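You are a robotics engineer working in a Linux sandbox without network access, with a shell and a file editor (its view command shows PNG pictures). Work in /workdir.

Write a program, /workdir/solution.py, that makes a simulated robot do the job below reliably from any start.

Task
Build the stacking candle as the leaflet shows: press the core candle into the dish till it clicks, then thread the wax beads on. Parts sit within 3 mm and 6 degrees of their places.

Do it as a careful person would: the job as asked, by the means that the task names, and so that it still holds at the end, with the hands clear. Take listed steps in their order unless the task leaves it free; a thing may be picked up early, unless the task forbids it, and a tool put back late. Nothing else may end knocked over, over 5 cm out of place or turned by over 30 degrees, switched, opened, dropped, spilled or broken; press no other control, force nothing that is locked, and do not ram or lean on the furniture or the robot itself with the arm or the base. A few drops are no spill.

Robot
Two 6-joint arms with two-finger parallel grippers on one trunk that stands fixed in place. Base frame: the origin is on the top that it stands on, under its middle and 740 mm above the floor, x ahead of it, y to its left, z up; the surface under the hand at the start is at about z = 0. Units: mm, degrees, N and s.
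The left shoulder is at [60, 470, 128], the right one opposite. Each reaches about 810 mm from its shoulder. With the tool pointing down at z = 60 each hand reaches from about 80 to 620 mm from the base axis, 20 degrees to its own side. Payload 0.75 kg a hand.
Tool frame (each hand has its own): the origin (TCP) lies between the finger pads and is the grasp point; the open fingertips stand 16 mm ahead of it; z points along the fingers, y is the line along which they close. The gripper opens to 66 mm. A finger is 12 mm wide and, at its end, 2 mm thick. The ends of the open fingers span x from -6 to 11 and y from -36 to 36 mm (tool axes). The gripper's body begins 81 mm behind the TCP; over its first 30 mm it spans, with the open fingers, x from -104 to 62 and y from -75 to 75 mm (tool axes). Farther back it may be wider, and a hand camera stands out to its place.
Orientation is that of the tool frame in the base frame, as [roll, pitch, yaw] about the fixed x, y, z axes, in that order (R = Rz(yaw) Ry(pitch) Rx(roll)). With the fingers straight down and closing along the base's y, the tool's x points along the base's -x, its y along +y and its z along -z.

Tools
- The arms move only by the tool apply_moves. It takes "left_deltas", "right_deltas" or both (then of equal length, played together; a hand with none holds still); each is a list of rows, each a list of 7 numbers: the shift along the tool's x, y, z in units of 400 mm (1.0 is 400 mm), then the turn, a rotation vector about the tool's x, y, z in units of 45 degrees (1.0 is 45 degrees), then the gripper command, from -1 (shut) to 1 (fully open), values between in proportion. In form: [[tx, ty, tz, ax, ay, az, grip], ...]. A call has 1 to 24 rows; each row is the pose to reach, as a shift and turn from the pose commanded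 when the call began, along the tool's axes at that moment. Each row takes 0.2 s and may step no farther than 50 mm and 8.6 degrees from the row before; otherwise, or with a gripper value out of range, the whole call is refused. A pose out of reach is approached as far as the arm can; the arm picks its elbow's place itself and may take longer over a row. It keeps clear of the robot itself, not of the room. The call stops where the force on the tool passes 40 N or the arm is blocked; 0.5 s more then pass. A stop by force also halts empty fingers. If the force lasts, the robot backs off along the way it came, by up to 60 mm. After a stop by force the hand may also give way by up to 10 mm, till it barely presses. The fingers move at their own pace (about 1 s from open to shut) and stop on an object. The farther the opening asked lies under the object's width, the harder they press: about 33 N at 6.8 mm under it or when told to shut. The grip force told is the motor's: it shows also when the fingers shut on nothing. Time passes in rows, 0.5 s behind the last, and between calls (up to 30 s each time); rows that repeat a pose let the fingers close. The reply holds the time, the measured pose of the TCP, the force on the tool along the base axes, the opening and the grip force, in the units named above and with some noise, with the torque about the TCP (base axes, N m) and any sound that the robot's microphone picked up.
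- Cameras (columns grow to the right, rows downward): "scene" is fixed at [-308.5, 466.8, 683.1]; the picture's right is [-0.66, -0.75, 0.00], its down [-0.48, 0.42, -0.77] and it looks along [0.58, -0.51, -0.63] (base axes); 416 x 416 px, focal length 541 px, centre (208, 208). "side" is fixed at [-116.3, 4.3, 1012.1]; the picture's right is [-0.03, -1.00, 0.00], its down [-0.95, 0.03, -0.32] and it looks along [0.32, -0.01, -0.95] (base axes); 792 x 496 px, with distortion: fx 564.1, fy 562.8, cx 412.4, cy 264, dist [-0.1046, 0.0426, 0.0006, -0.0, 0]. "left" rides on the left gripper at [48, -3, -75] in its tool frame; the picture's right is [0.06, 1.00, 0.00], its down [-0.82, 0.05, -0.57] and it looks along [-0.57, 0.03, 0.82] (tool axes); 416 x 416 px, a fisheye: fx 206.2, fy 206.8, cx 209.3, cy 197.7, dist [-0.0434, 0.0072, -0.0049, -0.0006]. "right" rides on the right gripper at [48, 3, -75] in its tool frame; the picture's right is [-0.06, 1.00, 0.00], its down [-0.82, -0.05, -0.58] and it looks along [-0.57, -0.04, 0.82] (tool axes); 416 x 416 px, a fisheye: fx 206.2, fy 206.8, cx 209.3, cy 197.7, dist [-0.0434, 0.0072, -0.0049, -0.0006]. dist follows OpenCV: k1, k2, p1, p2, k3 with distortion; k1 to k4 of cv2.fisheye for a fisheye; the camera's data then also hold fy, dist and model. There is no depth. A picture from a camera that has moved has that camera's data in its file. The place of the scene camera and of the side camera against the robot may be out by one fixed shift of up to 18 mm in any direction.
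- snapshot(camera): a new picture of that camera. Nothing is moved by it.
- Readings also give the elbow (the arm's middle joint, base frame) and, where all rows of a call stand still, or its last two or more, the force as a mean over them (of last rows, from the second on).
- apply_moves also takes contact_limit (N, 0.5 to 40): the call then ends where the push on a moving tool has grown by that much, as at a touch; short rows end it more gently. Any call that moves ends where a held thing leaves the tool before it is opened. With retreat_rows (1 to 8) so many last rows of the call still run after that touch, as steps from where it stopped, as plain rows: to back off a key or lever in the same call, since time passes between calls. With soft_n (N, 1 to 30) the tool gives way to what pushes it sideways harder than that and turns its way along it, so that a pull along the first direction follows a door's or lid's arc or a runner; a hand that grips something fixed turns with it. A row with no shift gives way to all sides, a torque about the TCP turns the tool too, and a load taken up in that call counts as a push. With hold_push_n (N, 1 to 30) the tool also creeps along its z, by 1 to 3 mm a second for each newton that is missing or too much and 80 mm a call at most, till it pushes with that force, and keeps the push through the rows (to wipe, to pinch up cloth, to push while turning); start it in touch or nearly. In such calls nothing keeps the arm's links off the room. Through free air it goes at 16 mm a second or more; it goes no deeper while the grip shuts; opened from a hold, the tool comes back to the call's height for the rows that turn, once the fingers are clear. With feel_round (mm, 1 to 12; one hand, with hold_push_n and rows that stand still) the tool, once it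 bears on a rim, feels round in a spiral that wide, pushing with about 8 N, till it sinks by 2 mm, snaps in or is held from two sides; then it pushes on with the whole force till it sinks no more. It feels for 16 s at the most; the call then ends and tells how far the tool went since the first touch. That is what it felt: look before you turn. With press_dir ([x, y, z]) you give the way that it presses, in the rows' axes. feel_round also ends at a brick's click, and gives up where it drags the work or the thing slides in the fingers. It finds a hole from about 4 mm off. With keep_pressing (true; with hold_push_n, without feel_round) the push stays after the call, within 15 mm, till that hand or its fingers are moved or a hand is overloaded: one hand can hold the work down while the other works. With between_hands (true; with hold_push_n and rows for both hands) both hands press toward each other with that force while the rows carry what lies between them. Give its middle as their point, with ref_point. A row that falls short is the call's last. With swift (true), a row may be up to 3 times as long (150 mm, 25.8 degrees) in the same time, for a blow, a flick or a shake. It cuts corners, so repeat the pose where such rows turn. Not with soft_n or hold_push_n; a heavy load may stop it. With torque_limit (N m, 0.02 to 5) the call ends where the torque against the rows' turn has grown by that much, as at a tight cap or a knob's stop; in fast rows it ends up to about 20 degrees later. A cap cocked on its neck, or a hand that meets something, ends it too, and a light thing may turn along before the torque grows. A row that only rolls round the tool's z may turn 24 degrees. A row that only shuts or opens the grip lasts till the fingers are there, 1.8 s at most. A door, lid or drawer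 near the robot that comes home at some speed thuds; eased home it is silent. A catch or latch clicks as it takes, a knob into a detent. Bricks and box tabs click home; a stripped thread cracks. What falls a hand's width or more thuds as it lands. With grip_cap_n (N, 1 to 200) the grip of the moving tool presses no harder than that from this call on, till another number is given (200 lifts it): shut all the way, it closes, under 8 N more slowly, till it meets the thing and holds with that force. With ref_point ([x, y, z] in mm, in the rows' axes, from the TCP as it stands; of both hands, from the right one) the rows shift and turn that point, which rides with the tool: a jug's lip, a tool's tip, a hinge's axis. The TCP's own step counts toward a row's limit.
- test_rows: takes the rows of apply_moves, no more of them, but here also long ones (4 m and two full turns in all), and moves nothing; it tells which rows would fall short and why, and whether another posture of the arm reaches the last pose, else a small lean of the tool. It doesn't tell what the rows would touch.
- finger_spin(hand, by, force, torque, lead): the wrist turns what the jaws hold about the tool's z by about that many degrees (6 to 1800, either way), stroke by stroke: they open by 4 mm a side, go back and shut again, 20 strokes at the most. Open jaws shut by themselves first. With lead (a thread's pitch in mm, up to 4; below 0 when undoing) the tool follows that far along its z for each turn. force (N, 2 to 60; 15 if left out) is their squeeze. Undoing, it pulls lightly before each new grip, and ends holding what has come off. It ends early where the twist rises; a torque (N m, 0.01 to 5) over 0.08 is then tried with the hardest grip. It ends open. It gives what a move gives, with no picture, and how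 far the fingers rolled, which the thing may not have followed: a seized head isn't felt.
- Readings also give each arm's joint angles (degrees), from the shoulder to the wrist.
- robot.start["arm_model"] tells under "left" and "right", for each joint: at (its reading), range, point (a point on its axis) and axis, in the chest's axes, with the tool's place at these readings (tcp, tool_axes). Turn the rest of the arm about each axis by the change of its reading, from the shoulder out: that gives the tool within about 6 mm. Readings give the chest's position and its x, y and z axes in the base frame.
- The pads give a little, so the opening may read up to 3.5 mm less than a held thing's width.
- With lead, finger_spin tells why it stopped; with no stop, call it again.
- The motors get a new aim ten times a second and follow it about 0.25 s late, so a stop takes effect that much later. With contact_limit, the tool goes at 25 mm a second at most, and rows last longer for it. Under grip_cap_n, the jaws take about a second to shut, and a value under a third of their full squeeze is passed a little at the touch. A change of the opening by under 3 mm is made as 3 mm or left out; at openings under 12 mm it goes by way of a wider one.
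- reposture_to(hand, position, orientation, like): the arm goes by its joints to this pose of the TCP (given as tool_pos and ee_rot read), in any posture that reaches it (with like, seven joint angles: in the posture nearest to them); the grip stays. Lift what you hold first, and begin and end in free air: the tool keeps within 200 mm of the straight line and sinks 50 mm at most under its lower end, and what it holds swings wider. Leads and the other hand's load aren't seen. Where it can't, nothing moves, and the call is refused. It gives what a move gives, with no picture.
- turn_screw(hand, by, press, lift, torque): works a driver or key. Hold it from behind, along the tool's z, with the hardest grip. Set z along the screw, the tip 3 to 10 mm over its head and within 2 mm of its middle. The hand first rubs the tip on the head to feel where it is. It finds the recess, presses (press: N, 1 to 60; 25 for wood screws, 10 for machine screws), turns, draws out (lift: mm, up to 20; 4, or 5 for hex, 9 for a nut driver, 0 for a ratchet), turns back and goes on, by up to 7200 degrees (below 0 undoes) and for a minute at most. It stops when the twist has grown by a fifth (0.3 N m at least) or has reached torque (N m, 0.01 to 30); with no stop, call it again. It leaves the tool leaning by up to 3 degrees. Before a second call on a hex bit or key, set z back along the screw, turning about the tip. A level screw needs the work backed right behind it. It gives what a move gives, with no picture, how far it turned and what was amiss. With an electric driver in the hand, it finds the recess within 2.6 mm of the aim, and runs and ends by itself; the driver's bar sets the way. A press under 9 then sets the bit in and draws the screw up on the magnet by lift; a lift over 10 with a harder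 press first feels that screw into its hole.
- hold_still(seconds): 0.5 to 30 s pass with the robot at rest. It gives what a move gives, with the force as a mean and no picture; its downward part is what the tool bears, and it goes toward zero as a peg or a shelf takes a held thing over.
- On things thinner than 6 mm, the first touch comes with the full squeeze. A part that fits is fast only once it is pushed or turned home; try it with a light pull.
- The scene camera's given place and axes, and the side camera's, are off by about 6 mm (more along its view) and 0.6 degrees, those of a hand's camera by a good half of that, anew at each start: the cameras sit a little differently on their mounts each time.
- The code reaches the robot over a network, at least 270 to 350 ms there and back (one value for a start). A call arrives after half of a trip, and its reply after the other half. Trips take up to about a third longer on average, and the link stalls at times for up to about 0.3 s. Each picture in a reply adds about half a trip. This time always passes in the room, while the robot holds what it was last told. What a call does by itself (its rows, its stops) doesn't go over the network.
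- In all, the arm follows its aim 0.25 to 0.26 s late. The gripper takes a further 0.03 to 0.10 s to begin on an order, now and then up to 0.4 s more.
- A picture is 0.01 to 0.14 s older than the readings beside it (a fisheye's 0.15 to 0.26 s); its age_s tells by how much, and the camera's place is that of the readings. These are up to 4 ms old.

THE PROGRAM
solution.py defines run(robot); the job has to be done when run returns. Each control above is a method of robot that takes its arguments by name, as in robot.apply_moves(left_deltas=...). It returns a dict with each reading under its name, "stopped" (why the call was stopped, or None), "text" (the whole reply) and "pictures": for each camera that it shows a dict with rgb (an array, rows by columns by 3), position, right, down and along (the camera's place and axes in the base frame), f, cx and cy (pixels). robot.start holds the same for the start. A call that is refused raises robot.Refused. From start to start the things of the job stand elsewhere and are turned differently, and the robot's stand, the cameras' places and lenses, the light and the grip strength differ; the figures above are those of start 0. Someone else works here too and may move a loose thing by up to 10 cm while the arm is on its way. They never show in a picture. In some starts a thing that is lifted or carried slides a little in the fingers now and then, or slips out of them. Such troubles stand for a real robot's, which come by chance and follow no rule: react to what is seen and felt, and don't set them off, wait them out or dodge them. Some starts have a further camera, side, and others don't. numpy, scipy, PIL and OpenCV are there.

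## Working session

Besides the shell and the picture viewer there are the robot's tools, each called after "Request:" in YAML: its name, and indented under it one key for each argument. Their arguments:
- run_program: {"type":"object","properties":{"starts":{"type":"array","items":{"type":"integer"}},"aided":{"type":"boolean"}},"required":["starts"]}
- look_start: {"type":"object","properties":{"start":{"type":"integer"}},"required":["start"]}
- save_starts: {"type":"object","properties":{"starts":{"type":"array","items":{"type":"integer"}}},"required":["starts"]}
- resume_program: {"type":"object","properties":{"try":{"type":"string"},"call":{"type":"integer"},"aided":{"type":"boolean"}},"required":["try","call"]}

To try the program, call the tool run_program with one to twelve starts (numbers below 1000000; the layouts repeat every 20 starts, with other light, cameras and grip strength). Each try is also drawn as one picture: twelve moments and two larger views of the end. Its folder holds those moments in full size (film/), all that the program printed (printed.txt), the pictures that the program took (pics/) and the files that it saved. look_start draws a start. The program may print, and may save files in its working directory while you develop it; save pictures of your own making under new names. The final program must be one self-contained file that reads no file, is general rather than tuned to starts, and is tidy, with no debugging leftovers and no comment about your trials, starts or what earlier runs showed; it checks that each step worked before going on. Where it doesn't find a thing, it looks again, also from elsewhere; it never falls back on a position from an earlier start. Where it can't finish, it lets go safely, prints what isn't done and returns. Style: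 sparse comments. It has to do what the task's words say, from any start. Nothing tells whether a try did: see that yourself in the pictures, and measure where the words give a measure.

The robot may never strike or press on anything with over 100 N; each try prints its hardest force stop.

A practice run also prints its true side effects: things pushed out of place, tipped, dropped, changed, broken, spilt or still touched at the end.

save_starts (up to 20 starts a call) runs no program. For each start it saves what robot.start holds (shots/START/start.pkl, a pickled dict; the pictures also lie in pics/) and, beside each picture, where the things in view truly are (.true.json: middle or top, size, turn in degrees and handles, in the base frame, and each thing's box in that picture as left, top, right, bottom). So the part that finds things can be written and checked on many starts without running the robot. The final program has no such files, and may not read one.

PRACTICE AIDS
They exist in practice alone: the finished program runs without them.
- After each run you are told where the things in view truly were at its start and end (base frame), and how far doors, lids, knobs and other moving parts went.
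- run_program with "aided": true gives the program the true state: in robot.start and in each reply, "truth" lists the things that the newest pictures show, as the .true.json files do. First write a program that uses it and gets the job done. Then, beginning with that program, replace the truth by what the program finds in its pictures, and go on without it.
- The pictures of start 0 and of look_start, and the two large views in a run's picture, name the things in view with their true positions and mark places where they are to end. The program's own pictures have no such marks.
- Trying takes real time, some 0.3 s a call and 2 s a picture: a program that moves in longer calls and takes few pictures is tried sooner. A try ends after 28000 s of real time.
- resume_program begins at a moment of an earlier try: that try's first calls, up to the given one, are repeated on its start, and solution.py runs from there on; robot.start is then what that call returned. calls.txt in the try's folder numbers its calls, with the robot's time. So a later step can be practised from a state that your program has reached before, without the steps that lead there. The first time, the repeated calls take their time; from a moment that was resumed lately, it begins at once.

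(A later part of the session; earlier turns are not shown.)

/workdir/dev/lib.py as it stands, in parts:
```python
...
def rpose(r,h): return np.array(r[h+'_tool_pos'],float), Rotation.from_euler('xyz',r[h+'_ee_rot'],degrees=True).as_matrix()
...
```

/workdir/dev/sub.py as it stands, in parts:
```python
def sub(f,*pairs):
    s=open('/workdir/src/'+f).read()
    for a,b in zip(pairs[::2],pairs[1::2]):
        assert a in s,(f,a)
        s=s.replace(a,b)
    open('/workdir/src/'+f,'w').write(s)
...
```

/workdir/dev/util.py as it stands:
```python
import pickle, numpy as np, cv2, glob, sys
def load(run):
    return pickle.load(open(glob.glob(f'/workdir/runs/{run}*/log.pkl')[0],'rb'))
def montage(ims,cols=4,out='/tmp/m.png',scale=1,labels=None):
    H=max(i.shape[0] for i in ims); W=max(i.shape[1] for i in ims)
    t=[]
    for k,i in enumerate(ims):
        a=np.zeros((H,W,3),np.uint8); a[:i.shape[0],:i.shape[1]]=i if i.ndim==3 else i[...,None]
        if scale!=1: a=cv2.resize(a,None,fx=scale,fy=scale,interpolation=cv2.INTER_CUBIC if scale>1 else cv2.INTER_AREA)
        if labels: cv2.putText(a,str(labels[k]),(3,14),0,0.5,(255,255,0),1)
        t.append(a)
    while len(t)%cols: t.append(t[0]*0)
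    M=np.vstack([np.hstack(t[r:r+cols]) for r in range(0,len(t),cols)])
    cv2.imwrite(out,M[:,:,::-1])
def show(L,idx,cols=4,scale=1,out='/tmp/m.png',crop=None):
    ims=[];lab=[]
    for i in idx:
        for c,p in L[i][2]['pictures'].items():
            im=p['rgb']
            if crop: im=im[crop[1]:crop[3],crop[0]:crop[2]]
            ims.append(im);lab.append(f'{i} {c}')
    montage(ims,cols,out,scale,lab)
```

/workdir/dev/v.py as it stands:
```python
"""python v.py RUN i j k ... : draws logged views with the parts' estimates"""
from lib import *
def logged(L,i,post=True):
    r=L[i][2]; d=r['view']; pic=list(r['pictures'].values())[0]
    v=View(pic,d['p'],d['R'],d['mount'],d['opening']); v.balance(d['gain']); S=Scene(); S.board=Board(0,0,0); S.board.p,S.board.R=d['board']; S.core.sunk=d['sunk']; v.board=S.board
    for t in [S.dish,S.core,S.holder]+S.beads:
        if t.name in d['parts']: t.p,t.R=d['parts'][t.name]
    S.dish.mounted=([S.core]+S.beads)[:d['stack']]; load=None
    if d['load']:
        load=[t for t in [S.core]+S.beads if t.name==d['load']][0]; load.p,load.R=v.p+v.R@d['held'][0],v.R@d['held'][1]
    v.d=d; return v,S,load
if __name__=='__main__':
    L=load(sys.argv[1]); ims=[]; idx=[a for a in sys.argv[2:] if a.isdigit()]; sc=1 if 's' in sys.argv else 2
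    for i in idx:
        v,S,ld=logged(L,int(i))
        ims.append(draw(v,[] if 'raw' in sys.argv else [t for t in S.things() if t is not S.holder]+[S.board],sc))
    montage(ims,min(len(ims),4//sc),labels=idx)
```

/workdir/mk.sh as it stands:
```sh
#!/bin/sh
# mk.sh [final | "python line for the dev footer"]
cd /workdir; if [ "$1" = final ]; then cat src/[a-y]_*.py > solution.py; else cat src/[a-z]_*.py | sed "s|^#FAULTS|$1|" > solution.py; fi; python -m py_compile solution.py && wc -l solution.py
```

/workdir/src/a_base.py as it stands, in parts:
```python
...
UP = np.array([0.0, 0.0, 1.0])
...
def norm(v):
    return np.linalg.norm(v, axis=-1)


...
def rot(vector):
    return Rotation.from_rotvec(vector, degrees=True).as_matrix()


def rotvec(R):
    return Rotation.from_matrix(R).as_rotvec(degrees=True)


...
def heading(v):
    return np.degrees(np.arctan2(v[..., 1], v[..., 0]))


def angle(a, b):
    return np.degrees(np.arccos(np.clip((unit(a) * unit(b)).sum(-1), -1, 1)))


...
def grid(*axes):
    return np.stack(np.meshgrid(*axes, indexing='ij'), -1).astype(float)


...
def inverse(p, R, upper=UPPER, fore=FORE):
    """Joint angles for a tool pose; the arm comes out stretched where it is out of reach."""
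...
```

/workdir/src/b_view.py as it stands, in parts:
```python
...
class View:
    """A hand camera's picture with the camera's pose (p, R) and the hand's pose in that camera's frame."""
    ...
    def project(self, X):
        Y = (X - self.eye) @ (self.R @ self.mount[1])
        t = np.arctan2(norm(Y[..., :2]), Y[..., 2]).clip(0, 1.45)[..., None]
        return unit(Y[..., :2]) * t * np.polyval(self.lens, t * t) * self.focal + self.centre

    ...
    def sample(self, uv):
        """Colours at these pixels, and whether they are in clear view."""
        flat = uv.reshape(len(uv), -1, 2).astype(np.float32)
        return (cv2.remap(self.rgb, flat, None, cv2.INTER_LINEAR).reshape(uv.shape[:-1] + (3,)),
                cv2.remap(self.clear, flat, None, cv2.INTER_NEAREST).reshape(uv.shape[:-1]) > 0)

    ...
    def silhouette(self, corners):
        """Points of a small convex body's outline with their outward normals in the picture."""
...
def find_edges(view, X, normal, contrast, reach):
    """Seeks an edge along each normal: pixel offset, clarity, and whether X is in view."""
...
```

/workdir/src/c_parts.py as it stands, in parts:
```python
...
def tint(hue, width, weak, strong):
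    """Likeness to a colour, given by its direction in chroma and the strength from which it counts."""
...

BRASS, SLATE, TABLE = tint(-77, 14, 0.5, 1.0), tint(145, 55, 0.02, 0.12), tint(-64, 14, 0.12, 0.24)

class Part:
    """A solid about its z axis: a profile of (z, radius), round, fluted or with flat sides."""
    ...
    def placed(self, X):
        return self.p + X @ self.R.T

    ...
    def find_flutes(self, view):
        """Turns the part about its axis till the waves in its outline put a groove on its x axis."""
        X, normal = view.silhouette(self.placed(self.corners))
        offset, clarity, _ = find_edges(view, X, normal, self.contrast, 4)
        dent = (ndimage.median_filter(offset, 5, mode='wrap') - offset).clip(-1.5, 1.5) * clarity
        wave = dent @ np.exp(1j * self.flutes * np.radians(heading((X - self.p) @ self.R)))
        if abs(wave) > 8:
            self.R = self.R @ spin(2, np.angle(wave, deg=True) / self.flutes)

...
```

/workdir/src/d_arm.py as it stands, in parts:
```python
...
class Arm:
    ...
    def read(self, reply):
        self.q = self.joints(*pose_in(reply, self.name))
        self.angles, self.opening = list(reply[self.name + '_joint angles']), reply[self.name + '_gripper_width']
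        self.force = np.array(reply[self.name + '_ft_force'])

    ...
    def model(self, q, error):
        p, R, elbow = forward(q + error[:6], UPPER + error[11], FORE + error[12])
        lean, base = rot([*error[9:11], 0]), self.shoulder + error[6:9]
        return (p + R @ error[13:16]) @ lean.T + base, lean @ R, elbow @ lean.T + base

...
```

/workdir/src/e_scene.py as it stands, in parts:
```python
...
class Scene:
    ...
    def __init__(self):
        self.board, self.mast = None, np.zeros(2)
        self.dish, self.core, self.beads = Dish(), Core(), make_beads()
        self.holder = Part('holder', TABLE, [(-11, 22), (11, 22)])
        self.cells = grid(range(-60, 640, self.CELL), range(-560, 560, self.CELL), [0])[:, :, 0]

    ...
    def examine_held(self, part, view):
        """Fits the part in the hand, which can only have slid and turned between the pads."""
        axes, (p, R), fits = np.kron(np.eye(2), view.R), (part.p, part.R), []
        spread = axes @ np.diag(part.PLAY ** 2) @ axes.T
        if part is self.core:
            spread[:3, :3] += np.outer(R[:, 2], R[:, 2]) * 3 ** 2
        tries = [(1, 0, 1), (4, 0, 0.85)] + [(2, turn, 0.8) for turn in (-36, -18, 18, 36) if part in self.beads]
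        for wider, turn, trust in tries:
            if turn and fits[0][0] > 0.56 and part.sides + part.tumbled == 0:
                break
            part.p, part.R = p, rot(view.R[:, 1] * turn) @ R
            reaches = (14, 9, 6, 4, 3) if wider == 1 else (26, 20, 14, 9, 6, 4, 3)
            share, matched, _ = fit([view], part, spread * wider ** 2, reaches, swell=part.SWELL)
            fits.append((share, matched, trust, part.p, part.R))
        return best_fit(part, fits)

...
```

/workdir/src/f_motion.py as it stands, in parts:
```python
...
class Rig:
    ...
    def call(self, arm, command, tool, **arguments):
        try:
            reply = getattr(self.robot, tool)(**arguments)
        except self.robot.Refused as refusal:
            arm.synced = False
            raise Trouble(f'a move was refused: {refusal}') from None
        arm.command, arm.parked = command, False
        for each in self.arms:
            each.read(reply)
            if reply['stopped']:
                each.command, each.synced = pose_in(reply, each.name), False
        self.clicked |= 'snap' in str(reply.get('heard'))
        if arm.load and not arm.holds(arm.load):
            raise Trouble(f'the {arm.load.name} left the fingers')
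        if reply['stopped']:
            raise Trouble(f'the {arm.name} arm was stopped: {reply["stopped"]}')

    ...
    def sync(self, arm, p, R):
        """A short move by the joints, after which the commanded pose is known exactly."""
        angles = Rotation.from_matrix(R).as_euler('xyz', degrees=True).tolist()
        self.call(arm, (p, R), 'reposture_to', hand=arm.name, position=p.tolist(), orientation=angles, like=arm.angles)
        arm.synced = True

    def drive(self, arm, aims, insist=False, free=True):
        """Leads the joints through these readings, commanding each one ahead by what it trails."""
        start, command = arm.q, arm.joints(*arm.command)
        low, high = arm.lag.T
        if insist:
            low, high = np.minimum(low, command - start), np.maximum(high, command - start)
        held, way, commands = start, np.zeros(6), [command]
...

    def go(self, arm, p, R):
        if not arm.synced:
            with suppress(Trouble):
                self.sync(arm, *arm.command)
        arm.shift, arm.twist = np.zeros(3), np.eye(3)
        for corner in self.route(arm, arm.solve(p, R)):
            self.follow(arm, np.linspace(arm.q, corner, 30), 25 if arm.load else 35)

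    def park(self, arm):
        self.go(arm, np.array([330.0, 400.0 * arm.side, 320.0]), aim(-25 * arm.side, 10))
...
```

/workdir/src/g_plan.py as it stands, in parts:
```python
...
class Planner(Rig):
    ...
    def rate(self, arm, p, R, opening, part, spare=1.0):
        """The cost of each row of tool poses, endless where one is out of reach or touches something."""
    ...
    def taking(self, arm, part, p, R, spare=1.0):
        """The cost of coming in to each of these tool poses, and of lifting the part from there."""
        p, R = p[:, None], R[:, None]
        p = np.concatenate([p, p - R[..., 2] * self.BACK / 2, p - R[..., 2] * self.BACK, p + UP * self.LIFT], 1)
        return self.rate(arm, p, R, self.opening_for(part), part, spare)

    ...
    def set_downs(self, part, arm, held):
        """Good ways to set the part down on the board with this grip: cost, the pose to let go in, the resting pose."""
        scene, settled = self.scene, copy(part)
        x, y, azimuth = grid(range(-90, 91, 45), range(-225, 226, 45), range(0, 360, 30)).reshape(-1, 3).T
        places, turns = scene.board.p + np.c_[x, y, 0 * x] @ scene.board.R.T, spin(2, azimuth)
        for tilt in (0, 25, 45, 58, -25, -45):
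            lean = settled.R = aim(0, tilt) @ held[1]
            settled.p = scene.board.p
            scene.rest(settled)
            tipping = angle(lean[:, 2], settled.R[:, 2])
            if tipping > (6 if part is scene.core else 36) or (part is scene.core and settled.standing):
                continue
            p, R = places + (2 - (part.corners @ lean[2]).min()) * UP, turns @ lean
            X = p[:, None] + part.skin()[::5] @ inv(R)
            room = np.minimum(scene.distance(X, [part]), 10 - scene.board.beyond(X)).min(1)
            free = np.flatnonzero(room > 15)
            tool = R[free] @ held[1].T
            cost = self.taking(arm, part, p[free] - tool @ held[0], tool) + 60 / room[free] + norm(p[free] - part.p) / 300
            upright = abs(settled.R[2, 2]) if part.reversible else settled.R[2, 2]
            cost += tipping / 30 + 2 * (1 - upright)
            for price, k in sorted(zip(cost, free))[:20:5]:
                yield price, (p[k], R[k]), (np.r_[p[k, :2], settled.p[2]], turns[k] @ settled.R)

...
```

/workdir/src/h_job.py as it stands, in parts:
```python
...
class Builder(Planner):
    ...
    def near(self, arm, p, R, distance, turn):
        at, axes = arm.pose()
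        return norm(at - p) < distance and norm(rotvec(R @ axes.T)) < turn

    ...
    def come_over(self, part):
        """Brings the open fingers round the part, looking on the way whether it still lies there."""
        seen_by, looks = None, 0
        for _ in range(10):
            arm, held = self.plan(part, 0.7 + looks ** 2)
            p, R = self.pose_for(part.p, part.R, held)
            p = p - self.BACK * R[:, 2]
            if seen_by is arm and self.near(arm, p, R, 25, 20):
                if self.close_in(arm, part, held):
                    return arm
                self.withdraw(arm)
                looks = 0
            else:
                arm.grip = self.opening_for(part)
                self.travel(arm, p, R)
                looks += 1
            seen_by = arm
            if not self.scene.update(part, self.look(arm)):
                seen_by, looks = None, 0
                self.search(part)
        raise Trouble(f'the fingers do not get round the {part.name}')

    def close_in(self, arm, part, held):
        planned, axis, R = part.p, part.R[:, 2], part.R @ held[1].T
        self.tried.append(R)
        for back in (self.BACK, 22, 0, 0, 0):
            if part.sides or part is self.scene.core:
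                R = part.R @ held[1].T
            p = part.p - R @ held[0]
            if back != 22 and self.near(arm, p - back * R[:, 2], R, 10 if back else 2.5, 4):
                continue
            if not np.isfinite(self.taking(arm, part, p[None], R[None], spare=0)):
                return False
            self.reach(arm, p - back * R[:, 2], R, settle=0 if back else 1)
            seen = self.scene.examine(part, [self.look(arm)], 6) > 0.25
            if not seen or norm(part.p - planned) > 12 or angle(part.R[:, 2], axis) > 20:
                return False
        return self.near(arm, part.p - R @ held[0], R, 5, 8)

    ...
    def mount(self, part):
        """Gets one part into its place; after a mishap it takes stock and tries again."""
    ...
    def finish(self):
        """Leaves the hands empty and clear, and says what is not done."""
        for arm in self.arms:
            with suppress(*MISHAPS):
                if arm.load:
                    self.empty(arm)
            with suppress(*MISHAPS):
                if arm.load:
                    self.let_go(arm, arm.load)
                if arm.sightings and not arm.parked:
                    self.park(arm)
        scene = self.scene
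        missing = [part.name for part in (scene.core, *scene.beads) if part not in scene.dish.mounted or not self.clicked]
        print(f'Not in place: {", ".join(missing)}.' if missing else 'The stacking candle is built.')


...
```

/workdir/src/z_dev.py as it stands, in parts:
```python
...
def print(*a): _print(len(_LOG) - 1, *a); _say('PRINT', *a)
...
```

```bash
cd /workdir/dev; cat > t40.py <<'E'
"""command minus reading by joint, over logged runs"""
from lib import *
rows=[]
for d in sorted(glob.glob('/workdir/runs/0*')):
    if int(d.split('/')[-1][:3])<17: continue
    try: L=pickle.load(open(d+'/log.pkl','rb'))
    except: continue
    tr=open(d+'/trace.txt').read()
    for l in tr.split('\n'):
        if 'OUT OF REACH' in l: print(d[-13:],l)
    cmd={h:rpose(L[0][2],h) for h in('left','right')}
    for i,(n,k,r) in enumerate(L):
        if n=='reposture_to': cmd[k['hand']]=np.array(k['position']),Rotation.from_euler('xyz',k['orientation'],degrees=True).as_matrix()
        if n=='apply_moves':
            h='left' if 'left_deltas' in k else 'right'; row=np.array(k[h+'_deltas'][-1]); p,R=cmd[h]; cmd[h]=p+R@row[:3]*400,R@rot(row[3:6]*45)
            if r['stopped']: cmd={g:rpose(r,g) for g in cmd}; continue
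            sh=np.array([60,470*(1 if h=='left' else -1),128.]); p,R=rpose(r,h)
            dq=inverse(cmd[h][0]-sh,cmd[h][1])-inverse(p-sh,R)
            rows.append((d[-13:],i,dq,r[h+'_ft_force'][2],norm(cmd[h][0]-p),norm(rotvec(cmd[h][1]@R.T))))
pickle.dump(rows,open('/tmp/dq.pkl','wb'))
D=np.array([r[2] for r in rows]); F=np.array([r[3] for r in rows]); fr=F<7
print(len(D)); print(np.percentile(D[fr],[0,.1,1,50,99,99.9,100],axis=0))
for r in rows:
    if r[3]<7 and (np.abs(r[2]-[0,-.75,-.3,.1,-.15,0])>[1.2,2.5,2,2,2,2]).any(): print(r)
E
python t40.py | cut -c1-170 | head -70
```

```text
/026_start240  234 OUT OF REACH
10254
[[-0.95 -3.89 -2.1  -2.21 -1.09 -1.37]
 [-0.55 -3.09 -1.52 -1.22 -0.94 -0.93]
 [-0.37 -2.69 -1.19 -0.8  -0.71 -0.68]
 [ 0.01 -0.41 -0.14  0.   -0.1   0.01]
 [ 0.37  0.19  0.5   0.73  0.58  0.7 ]
 [ 0.47  0.51  0.72  0.98  0.75  1.07]
 [ 0.62  0.95  1.02  1.16  3.91  5.3 ]]
('/019_start116', 119, array([ 0.18, -3.31, -0.67, -0.2 , -0.07,  0.44]), -5.7, np.float64(41.98290035070751), np.float64(3.922123347262089))
('/019_start116', 120, array([ 0.16, -3.4 , -0.18,  0.28, -0.61, -0.13]), -4.0, np.float64(40.67809448615214), np.float64(4.183007107106094))
('/023_start219', 254, array([ 0.04, -3.27, -0.78, -0.44,  0.22,  0.63]), -3.5, np.float64(47.11201584731603), np.float64(3.8747292856010525))
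('/023_start219', 255, array([ 0.06, -3.89,  0.76, -0.1 , -1.07,  0.09]), -3.7, np.float64(45.908109266554014), np.float64(4.203021601237985))
('/026_start240', 235, array([ 0.34, -2.36, -2.1 , -2.21, -0.36,  5.3 ]), -2.0, np.float64(18.833410556531238), np.float64(2.158742013685927))
('/026_start240', 237, array([ 0.59, -2.24, -1.97, -1.17,  0.3 ,  5.03]), 0.0, np.float64(18.47541841613023), np.float64(2.0488335834535873))
('/026_start240', 238, array([ 0.24, -0.78, -0.82, -1.57,  3.15,  3.53]), 3.1, np.float64(11.597757359976928), np.float64(3.2707823960813918))
('/026_start240', 240, array([-0.01, -2.25, -1.52, -1.44,  3.91,  3.96]), -3.7, np.float64(21.06278825768086), np.float64(2.025668311759289))
('/026_start240', 242, array([ 0.03, -1.37, -0.09, -1.59,  3.05,  3.91]), 3.1, np.float64(13.562075343350404), np.float64(3.375200860413611))
```

```bash
cd /workdir/dev; python - <<'E'
from sub import *
sub('e_scene.py',"""        tries = [(1, 0, 1), (4, 0, 0.85)] + [(2, turn, 0.8) for turn in (-36, -18, 18, 36) if part in self.beads]
        for wider, turn, trust in tries:
            if turn and fits[0][0] > 0.56 and part.sides + part.tumbled == 0:
""","""        turned = [(2, turn, 0.65 if part.sides else 0.8) for turn in (-36, -18, 18, 36) if part in self.beads]
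        for wider, turn, trust in [(1, 0, 1), (4, 0, 0.85), *turned]:
            if turn and fits[0][0] > 0.56 and not part.tumbled:
""")
sub('f_motion.py',"""        arm.command, arm.parked = command, False
""","""        arm.command, arm.parked = command, False
        arm.synced &= 'out of reach' not in reply['text']
""",
"""    def go(self, arm, p, R):
        if not arm.synced:
            with suppress(Trouble):
                self.sync(arm, *arm.command)
""","""    def go(self, arm, p, R):
        self.resync(arm)
""",
"""25 if arm.load else 35)
""","""25 if arm.load else 35)
        self.resync(arm)
""",
"""        arm.synced = True

""","""        arm.synced = True

    def resync(self, arm):
        if not arm.synced:
            with suppress(Trouble):
                self.sync(arm, *arm.command)

""")
sub('h_job.py',"if seen_by is arm and self.near(arm, p, R, 25, 20):","if seen_by is arm and arm.synced and self.near(arm, p, R, 25, 20):",
"if not np.isfinite(self.taking(arm, part, p[None], R[None], spare=0)):","if not (arm.synced and np.isfinite(self.taking(arm, part, p[None], R[None], spare=0))):")
E
cat > t41.py <<'E'
"""replay of in-hand fits of sided beads: lean estimate against truth"""
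from v import *
import re
for run in sys.argv[1:]:
  for d in sorted(glob.glob(f'/workdir/runs/{run}*')):
    L=pickle.load(open(d+'/log.pkl','rb')); out=[]
    for i,(n,k,r) in enumerate(L):
        if n=='snapshot' and 'view' in r and r['view']['load'] and r['view']['load'].split()[0] in('purple','yellow'):
            try: V,S,ld=logged(L,i)
            except KeyError: continue
            T=[t for t in r.get('truth',[]) if t['name']==ld.name]
            if not T: continue
            p,R=ld.p,ld.R; res=[]
            for ld.tumbled in (False,True):
                ld.p,ld.R=p,R; sh=S.examine_held(ld,V); a=angle(ld.R[:,2],UP); res.append(min(a,180-a))
            t=min(T[0]['tilt'],180-T[0]['tilt'])
            if max(abs(np.array(res)-t))>4: out.append((i,ld.name[:3],round(sh,2),np.round(res).tolist(),t))
    print(d[-13:],out)
E
python t41.py 018_start106 021 022 023 026
```

```text
/018_start106 []
/021_start120 []
/021_start123 []
/021_start125 []
/022_start120 []
/022_start126 []
/022_start129 []
/023_start201 []
/023_start203 []
/023_start205 []
/023_start207 []
/023_start210 []
/023_start217 []
/023_start218 []
/023_start219 []
/026_start240 [(211, 'pur', np.float64(0.94), [0.0, 0.0], 24), (213, 'pur', np.float64(0.94), [1.0, 1.0], 23), (221, 'pur', np.float64(0.93), [1.0, 1.0], 21), (229, 'pur', np.float64(0.96), [0.0, 0.0], 18)]
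/026_start243 []
/026_start245 []
/026_start246 []
/026_start248 []
/026_start249 []
/026_start251 []
/026_start254 []
```

```bash
cd /workdir/dev; cat > t42.py <<'E'
"""flute waves in logged in-hand views"""
from v import *
ims=[];lab=[]
for run in sys.argv[1:]:
  for d in sorted(glob.glob(f'/workdir/runs/{run}*')):
    L=pickle.load(open(d+'/log.pkl','rb')); out=[]
    for i,(n,k,r) in enumerate(L):
        if n=='snapshot' and 'view' in r and r['view']['load'] and r['view']['load'].startswith('pink'):
            V,S,ld=logged(L,i); T=[t for t in r.get('truth',[]) if t['name']==ld.name]
            if not T: continue
            S.examine_held(ld,V)
            X, normal = V.silhouette(ld.placed(ld.corners))
            offset, clarity, _ = find_edges(V, X, normal, ld.contrast, 4)
            dent = (ndimage.median_filter(offset, 5, mode='wrap') - offset).clip(-1.5, 1.5) * clarity
            wave = dent @ np.exp(16j * np.radians(heading((X - ld.p) @ ld.R)))
            D=[t for t in L[0][2]['truth'] if 'dish' in t['name']][0]
            est=heading(ld.R[:,0])+np.angle(wave,deg=True)/16*np.sign(ld.R[2,2])-heading(S.board.R[:,0])
            out.append(f"{i}:{abs(wave):.0f},{(est-(T[0]['yaw']-D['yaw'])+11.25)%22.5-11.25:.0f}")
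            if len(out)==2: ims.append(V.rgb.clip(0,255).astype('u1')[90:210,130:290]); lab.append(d[-3:])
    print(d[-13:],'tilt %.0f'%angle(V.R[:,2],-UP),*out)
montage(ims,4,scale=2.5,labels=lab)
E
python t42.py 026 023
```

```text
/026_start240 tilt 65 77:8,2 82:5,2 85:6,0
/026_start243 tilt 45 79:21,-0 83:14,1 87:13,0 91:13,1 95:13,1
/026_start245 tilt 41 84:12,-0 88:22,-1 92:22,-0
/026_start246 tilt 41 74:17,1 78:12,0 82:13,0
/026_start248 tilt 55 81:9,-0 85:13,1 89:12,0 91:11,1
/026_start249 tilt 40 88:17,0 91:19,-0 95:21,0 98:21,1
/026_start251 tilt 40 98:16,-1 101:16,-1 105:18,0
/026_start254 tilt 35 89:20,-1 92:22,-1 96:23,-0
/023_start201 tilt 41 95:13,1 99:20,1 103:18,1
/023_start203 tilt 44 79:17,1 83:17,-0 87:16,0
/023_start205 tilt 41 77:18,-1 80:17,-1 84:19,-1 86:18,-1
/023_start207 tilt 53 92:4,-0 97:14,-1 101:16,-1
/023_start210 tilt 40 73:16,-0 76:16,0 80:15,0 84:14,0
/023_start217 tilt 41 93:16,-1 96:16,-2 100:19,-2
/023_start218 tilt 41 93:20,-3 97:18,1 101:17,1 105:19,1
/023_start219 tilt 41 80:15,1 84:14,0 88:17,0
```

View /tmp/m.png

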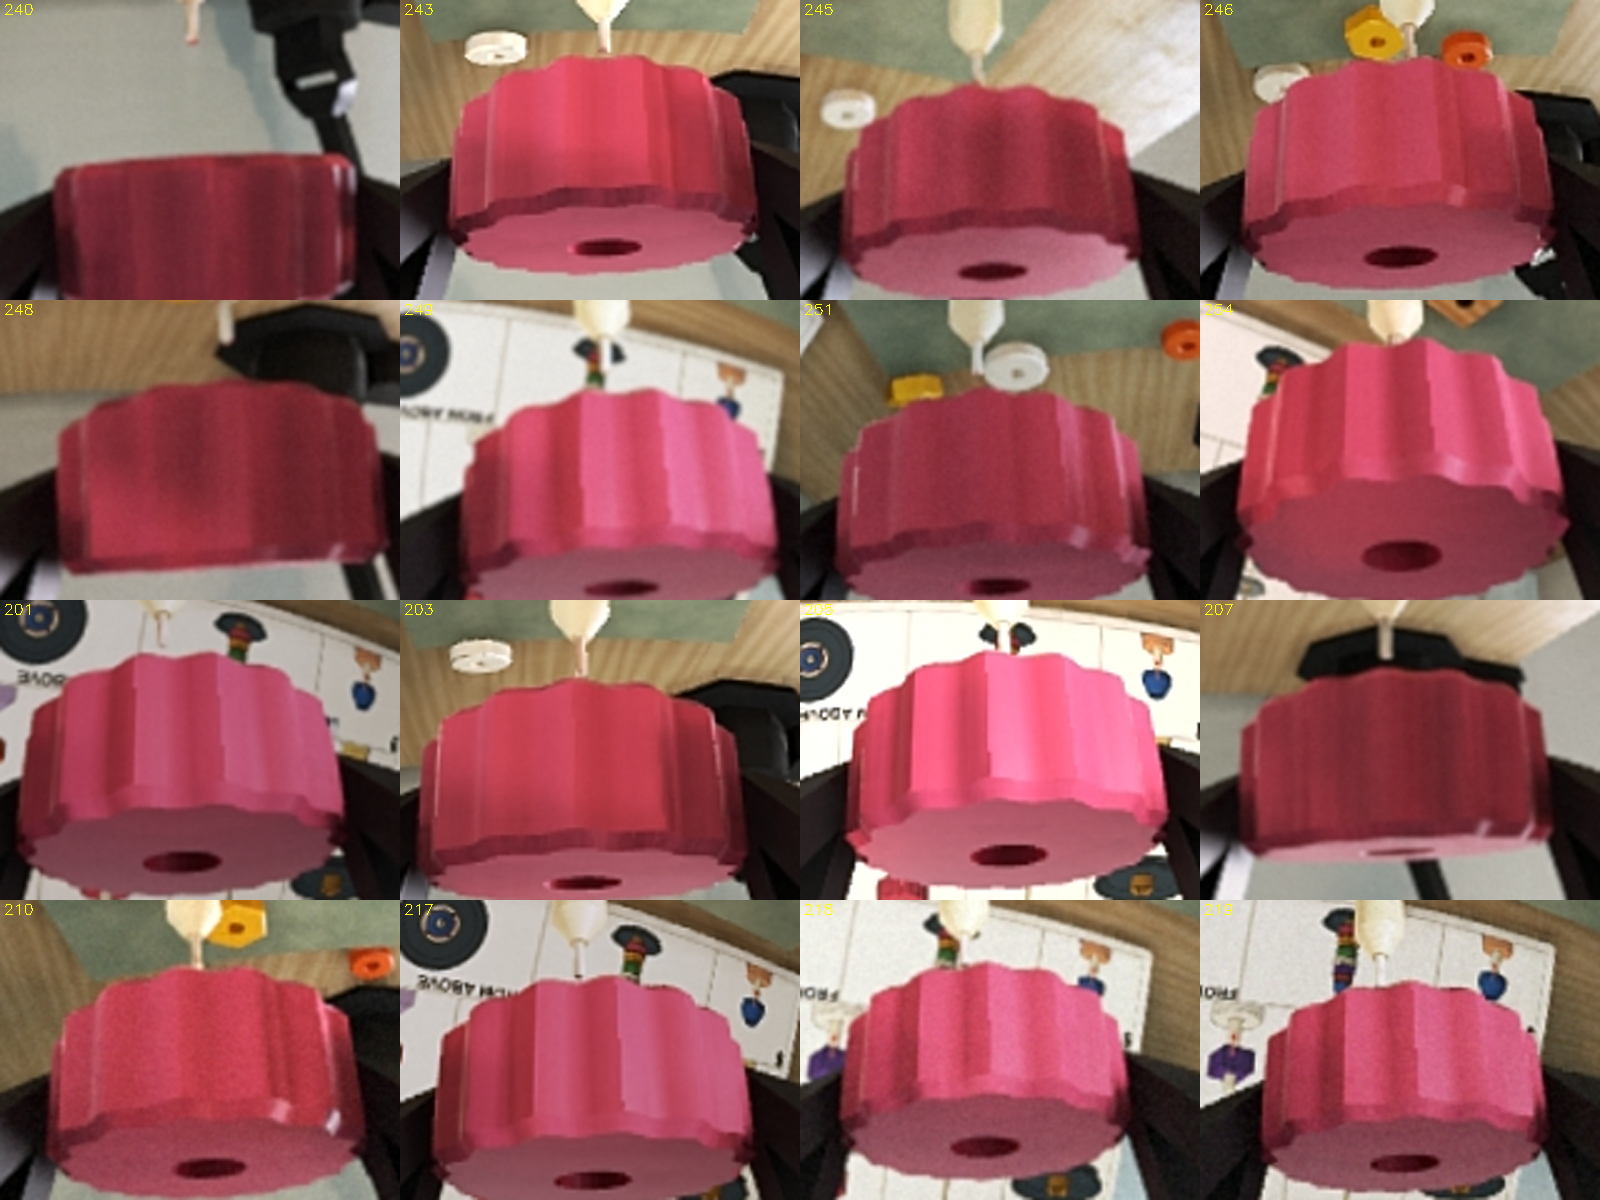

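```bash
cd /workdir/dev; python - <<'E'
from sub import *
sub('c_parts.py',"if abs(wave) > 8:","if abs(wave) > 3.5:",
"BRASS, SLATE, TABLE = tint(-77, 14, 0.5, 1.0), tint(145, 55, 0.02, 0.12), tint(-64, 14, 0.12, 0.24)","BRASS, SLATE = tint(-77, 14, 0.5, 1.0), tint(145, 55, 0.02, 0.12)")
sub('e_scene.py',"Part('holder', TABLE,","Part('holder', None,")
E
cd ..; ./mk.sh final; python - <<'E'
import ast,re,collections
s=open('/workdir/solution.py').read(); t=ast.parse(s)
names=set()
for n in ast.walk(t):
    if isinstance(n,(ast.FunctionDef,ast.ClassDef)): names.add(n.name)
    if isinstance(n,ast.Name) and isinstance(n.ctx,ast.Store): names.add(n.id)
    if isinstance(n,ast.Attribute) and isinstance(n.ctx,ast.Store): names.add(n.attr)
    if isinstance(n,ast.arg): names.add(n.arg)
loads=collections.Counter()
for n in ast.walk(t):
    if isinstance(n,ast.Name) and isinstance(n.ctx,ast.Load): loads[n.id]+=1
    if isinstance(n,ast.Attribute) and isinstance(n.ctx,ast.Load): loads[n.attr]+=1
print([n for n in names if not loads[n]])
for f in ast.walk(t):
    if isinstance(f,ast.FunctionDef):
        st={n.id for n in ast.walk(f) if isinstance(n,ast.Name) and isinstance(n.ctx,ast.Store)}|{a.arg for a in f.args.args}
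        ld={n.id for n in ast.walk(f) if isinstance(n,ast.Name) and isinstance(n.ctx,ast.Load)}
        u=st-ld-{'_','self'}
        if u: print(f.name,u)
print(max(map(len,s.split('\n'))), sum(len(l)>120 for l in s.split('\n')))
E
python -m pyflakes solution.py 2>&1 | head
```

```text
1641 solution.py
['run', '_']
grips {'tilt'}
129 6
python3.13: No module named pyflakes
```

```bash
cd /workdir; awk 'length>120{print FILENAME": "$0}' src/[a-y]_*.py
```

```text
src/b_view.py:         rgb, clear = view.sample(view.project(grid(range(low[0], 720, cell), range(low[1], 560, cell), [cls.TOP])[:, :, 0]))
src/b_view.py:             inner, outer = (warmth[tuple(((places + (X + d * outward)[::2, :2] - low) / cell).astype(int).T)] for d in (-20, 20))
src/d_arm.py:         view = View(picture, *self.model(self.q, self.error)[:2], (self.mount[0], rot(self.error[16:]) @ self.mount[1]), opening)
src/g_plan.py:             cost = self.taking(arm, part, p[free] - tool @ held[0], tool) + 60 / room[free] + norm(p[free] - part.p) / 300
src/g_plan.py:         cost = np.array([self.rate(arm, p[:, None] + np.outer(heights, UP), R[:, None], opening, part) + 0.5 * arm.parked
src/h_job.py:         missing = [part.name for part in (scene.core, *scene.beads) if part not in scene.dish.mounted or not self.clicked]
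```

```bash
cd /workdir/dev; python - <<'E'
from sub import *
sub('b_view.py',"""        rgb, clear = view.sample(view.project(grid(range(low[0], 720, cell), range(low[1], 560, cell), [cls.TOP])[:, :, 0]))
""","""        cells = grid(range(low[0], 720, cell), range(low[1], 560, cell), [cls.TOP])[:, :, 0]
        rgb, clear = view.sample(view.project(cells))
""",
"""            inner, outer = (warmth[tuple(((places + (X + d * outward)[::2, :2] - low) / cell).astype(int).T)] for d in (-20, 20))
""","""            inner, outer = (warmth[tuple(((places + (X + d * outward)[::2, :2] - low) / cell).astype(int).T)]
                            for d in (-20, 20))
""")
sub('d_arm.py',"""        view = View(picture, *self.model(self.q, self.error)[:2], (self.mount[0], rot(self.error[16:]) @ self.mount[1]), opening)
""","""        mount = self.mount[0], rot(self.error[16:]) @ self.mount[1]
        view = View(picture, *self.model(self.q, self.error)[:2], mount, opening)
""")
sub('g_plan.py',"""            cost = self.taking(arm, part, p[free] - tool @ held[0], tool) + 60 / room[free] + norm(p[free] - part.p) / 300
""","""            cost = self.taking(arm, part, p[free] - tool @ held[0], tool) + 60 / room[free]
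""","cost += tipping / 30 + 2 * (1 - upright)","cost += norm(p[free] - part.p) / 300 + tipping / 30 + 2 * (1 - upright)",
"""        cost = np.array([self.rate(arm, p[:, None] + np.outer(heights, UP), R[:, None], opening, part) + 0.5 * arm.parked
                         for arm in self.arms])
""","""        way = p[:, None] + np.outer(heights, UP)
        cost = np.array([self.rate(arm, way, R[:, None], opening, part) + 0.5 * arm.parked for arm in self.arms])
""")
sub('h_job.py',"""        scene = self.scene
        missing = [part.name for part in (scene.core, *scene.beads) if part not in scene.dish.mounted or not self.clicked]
""","""        done = self.scene.dish.mounted if self.clicked else []
        missing = [part.name for part in (self.scene.core, *self.scene.beads) if part not in done]
""")
E
cd ..; ./mk.sh ""
```

```text
1758 solution.py
```

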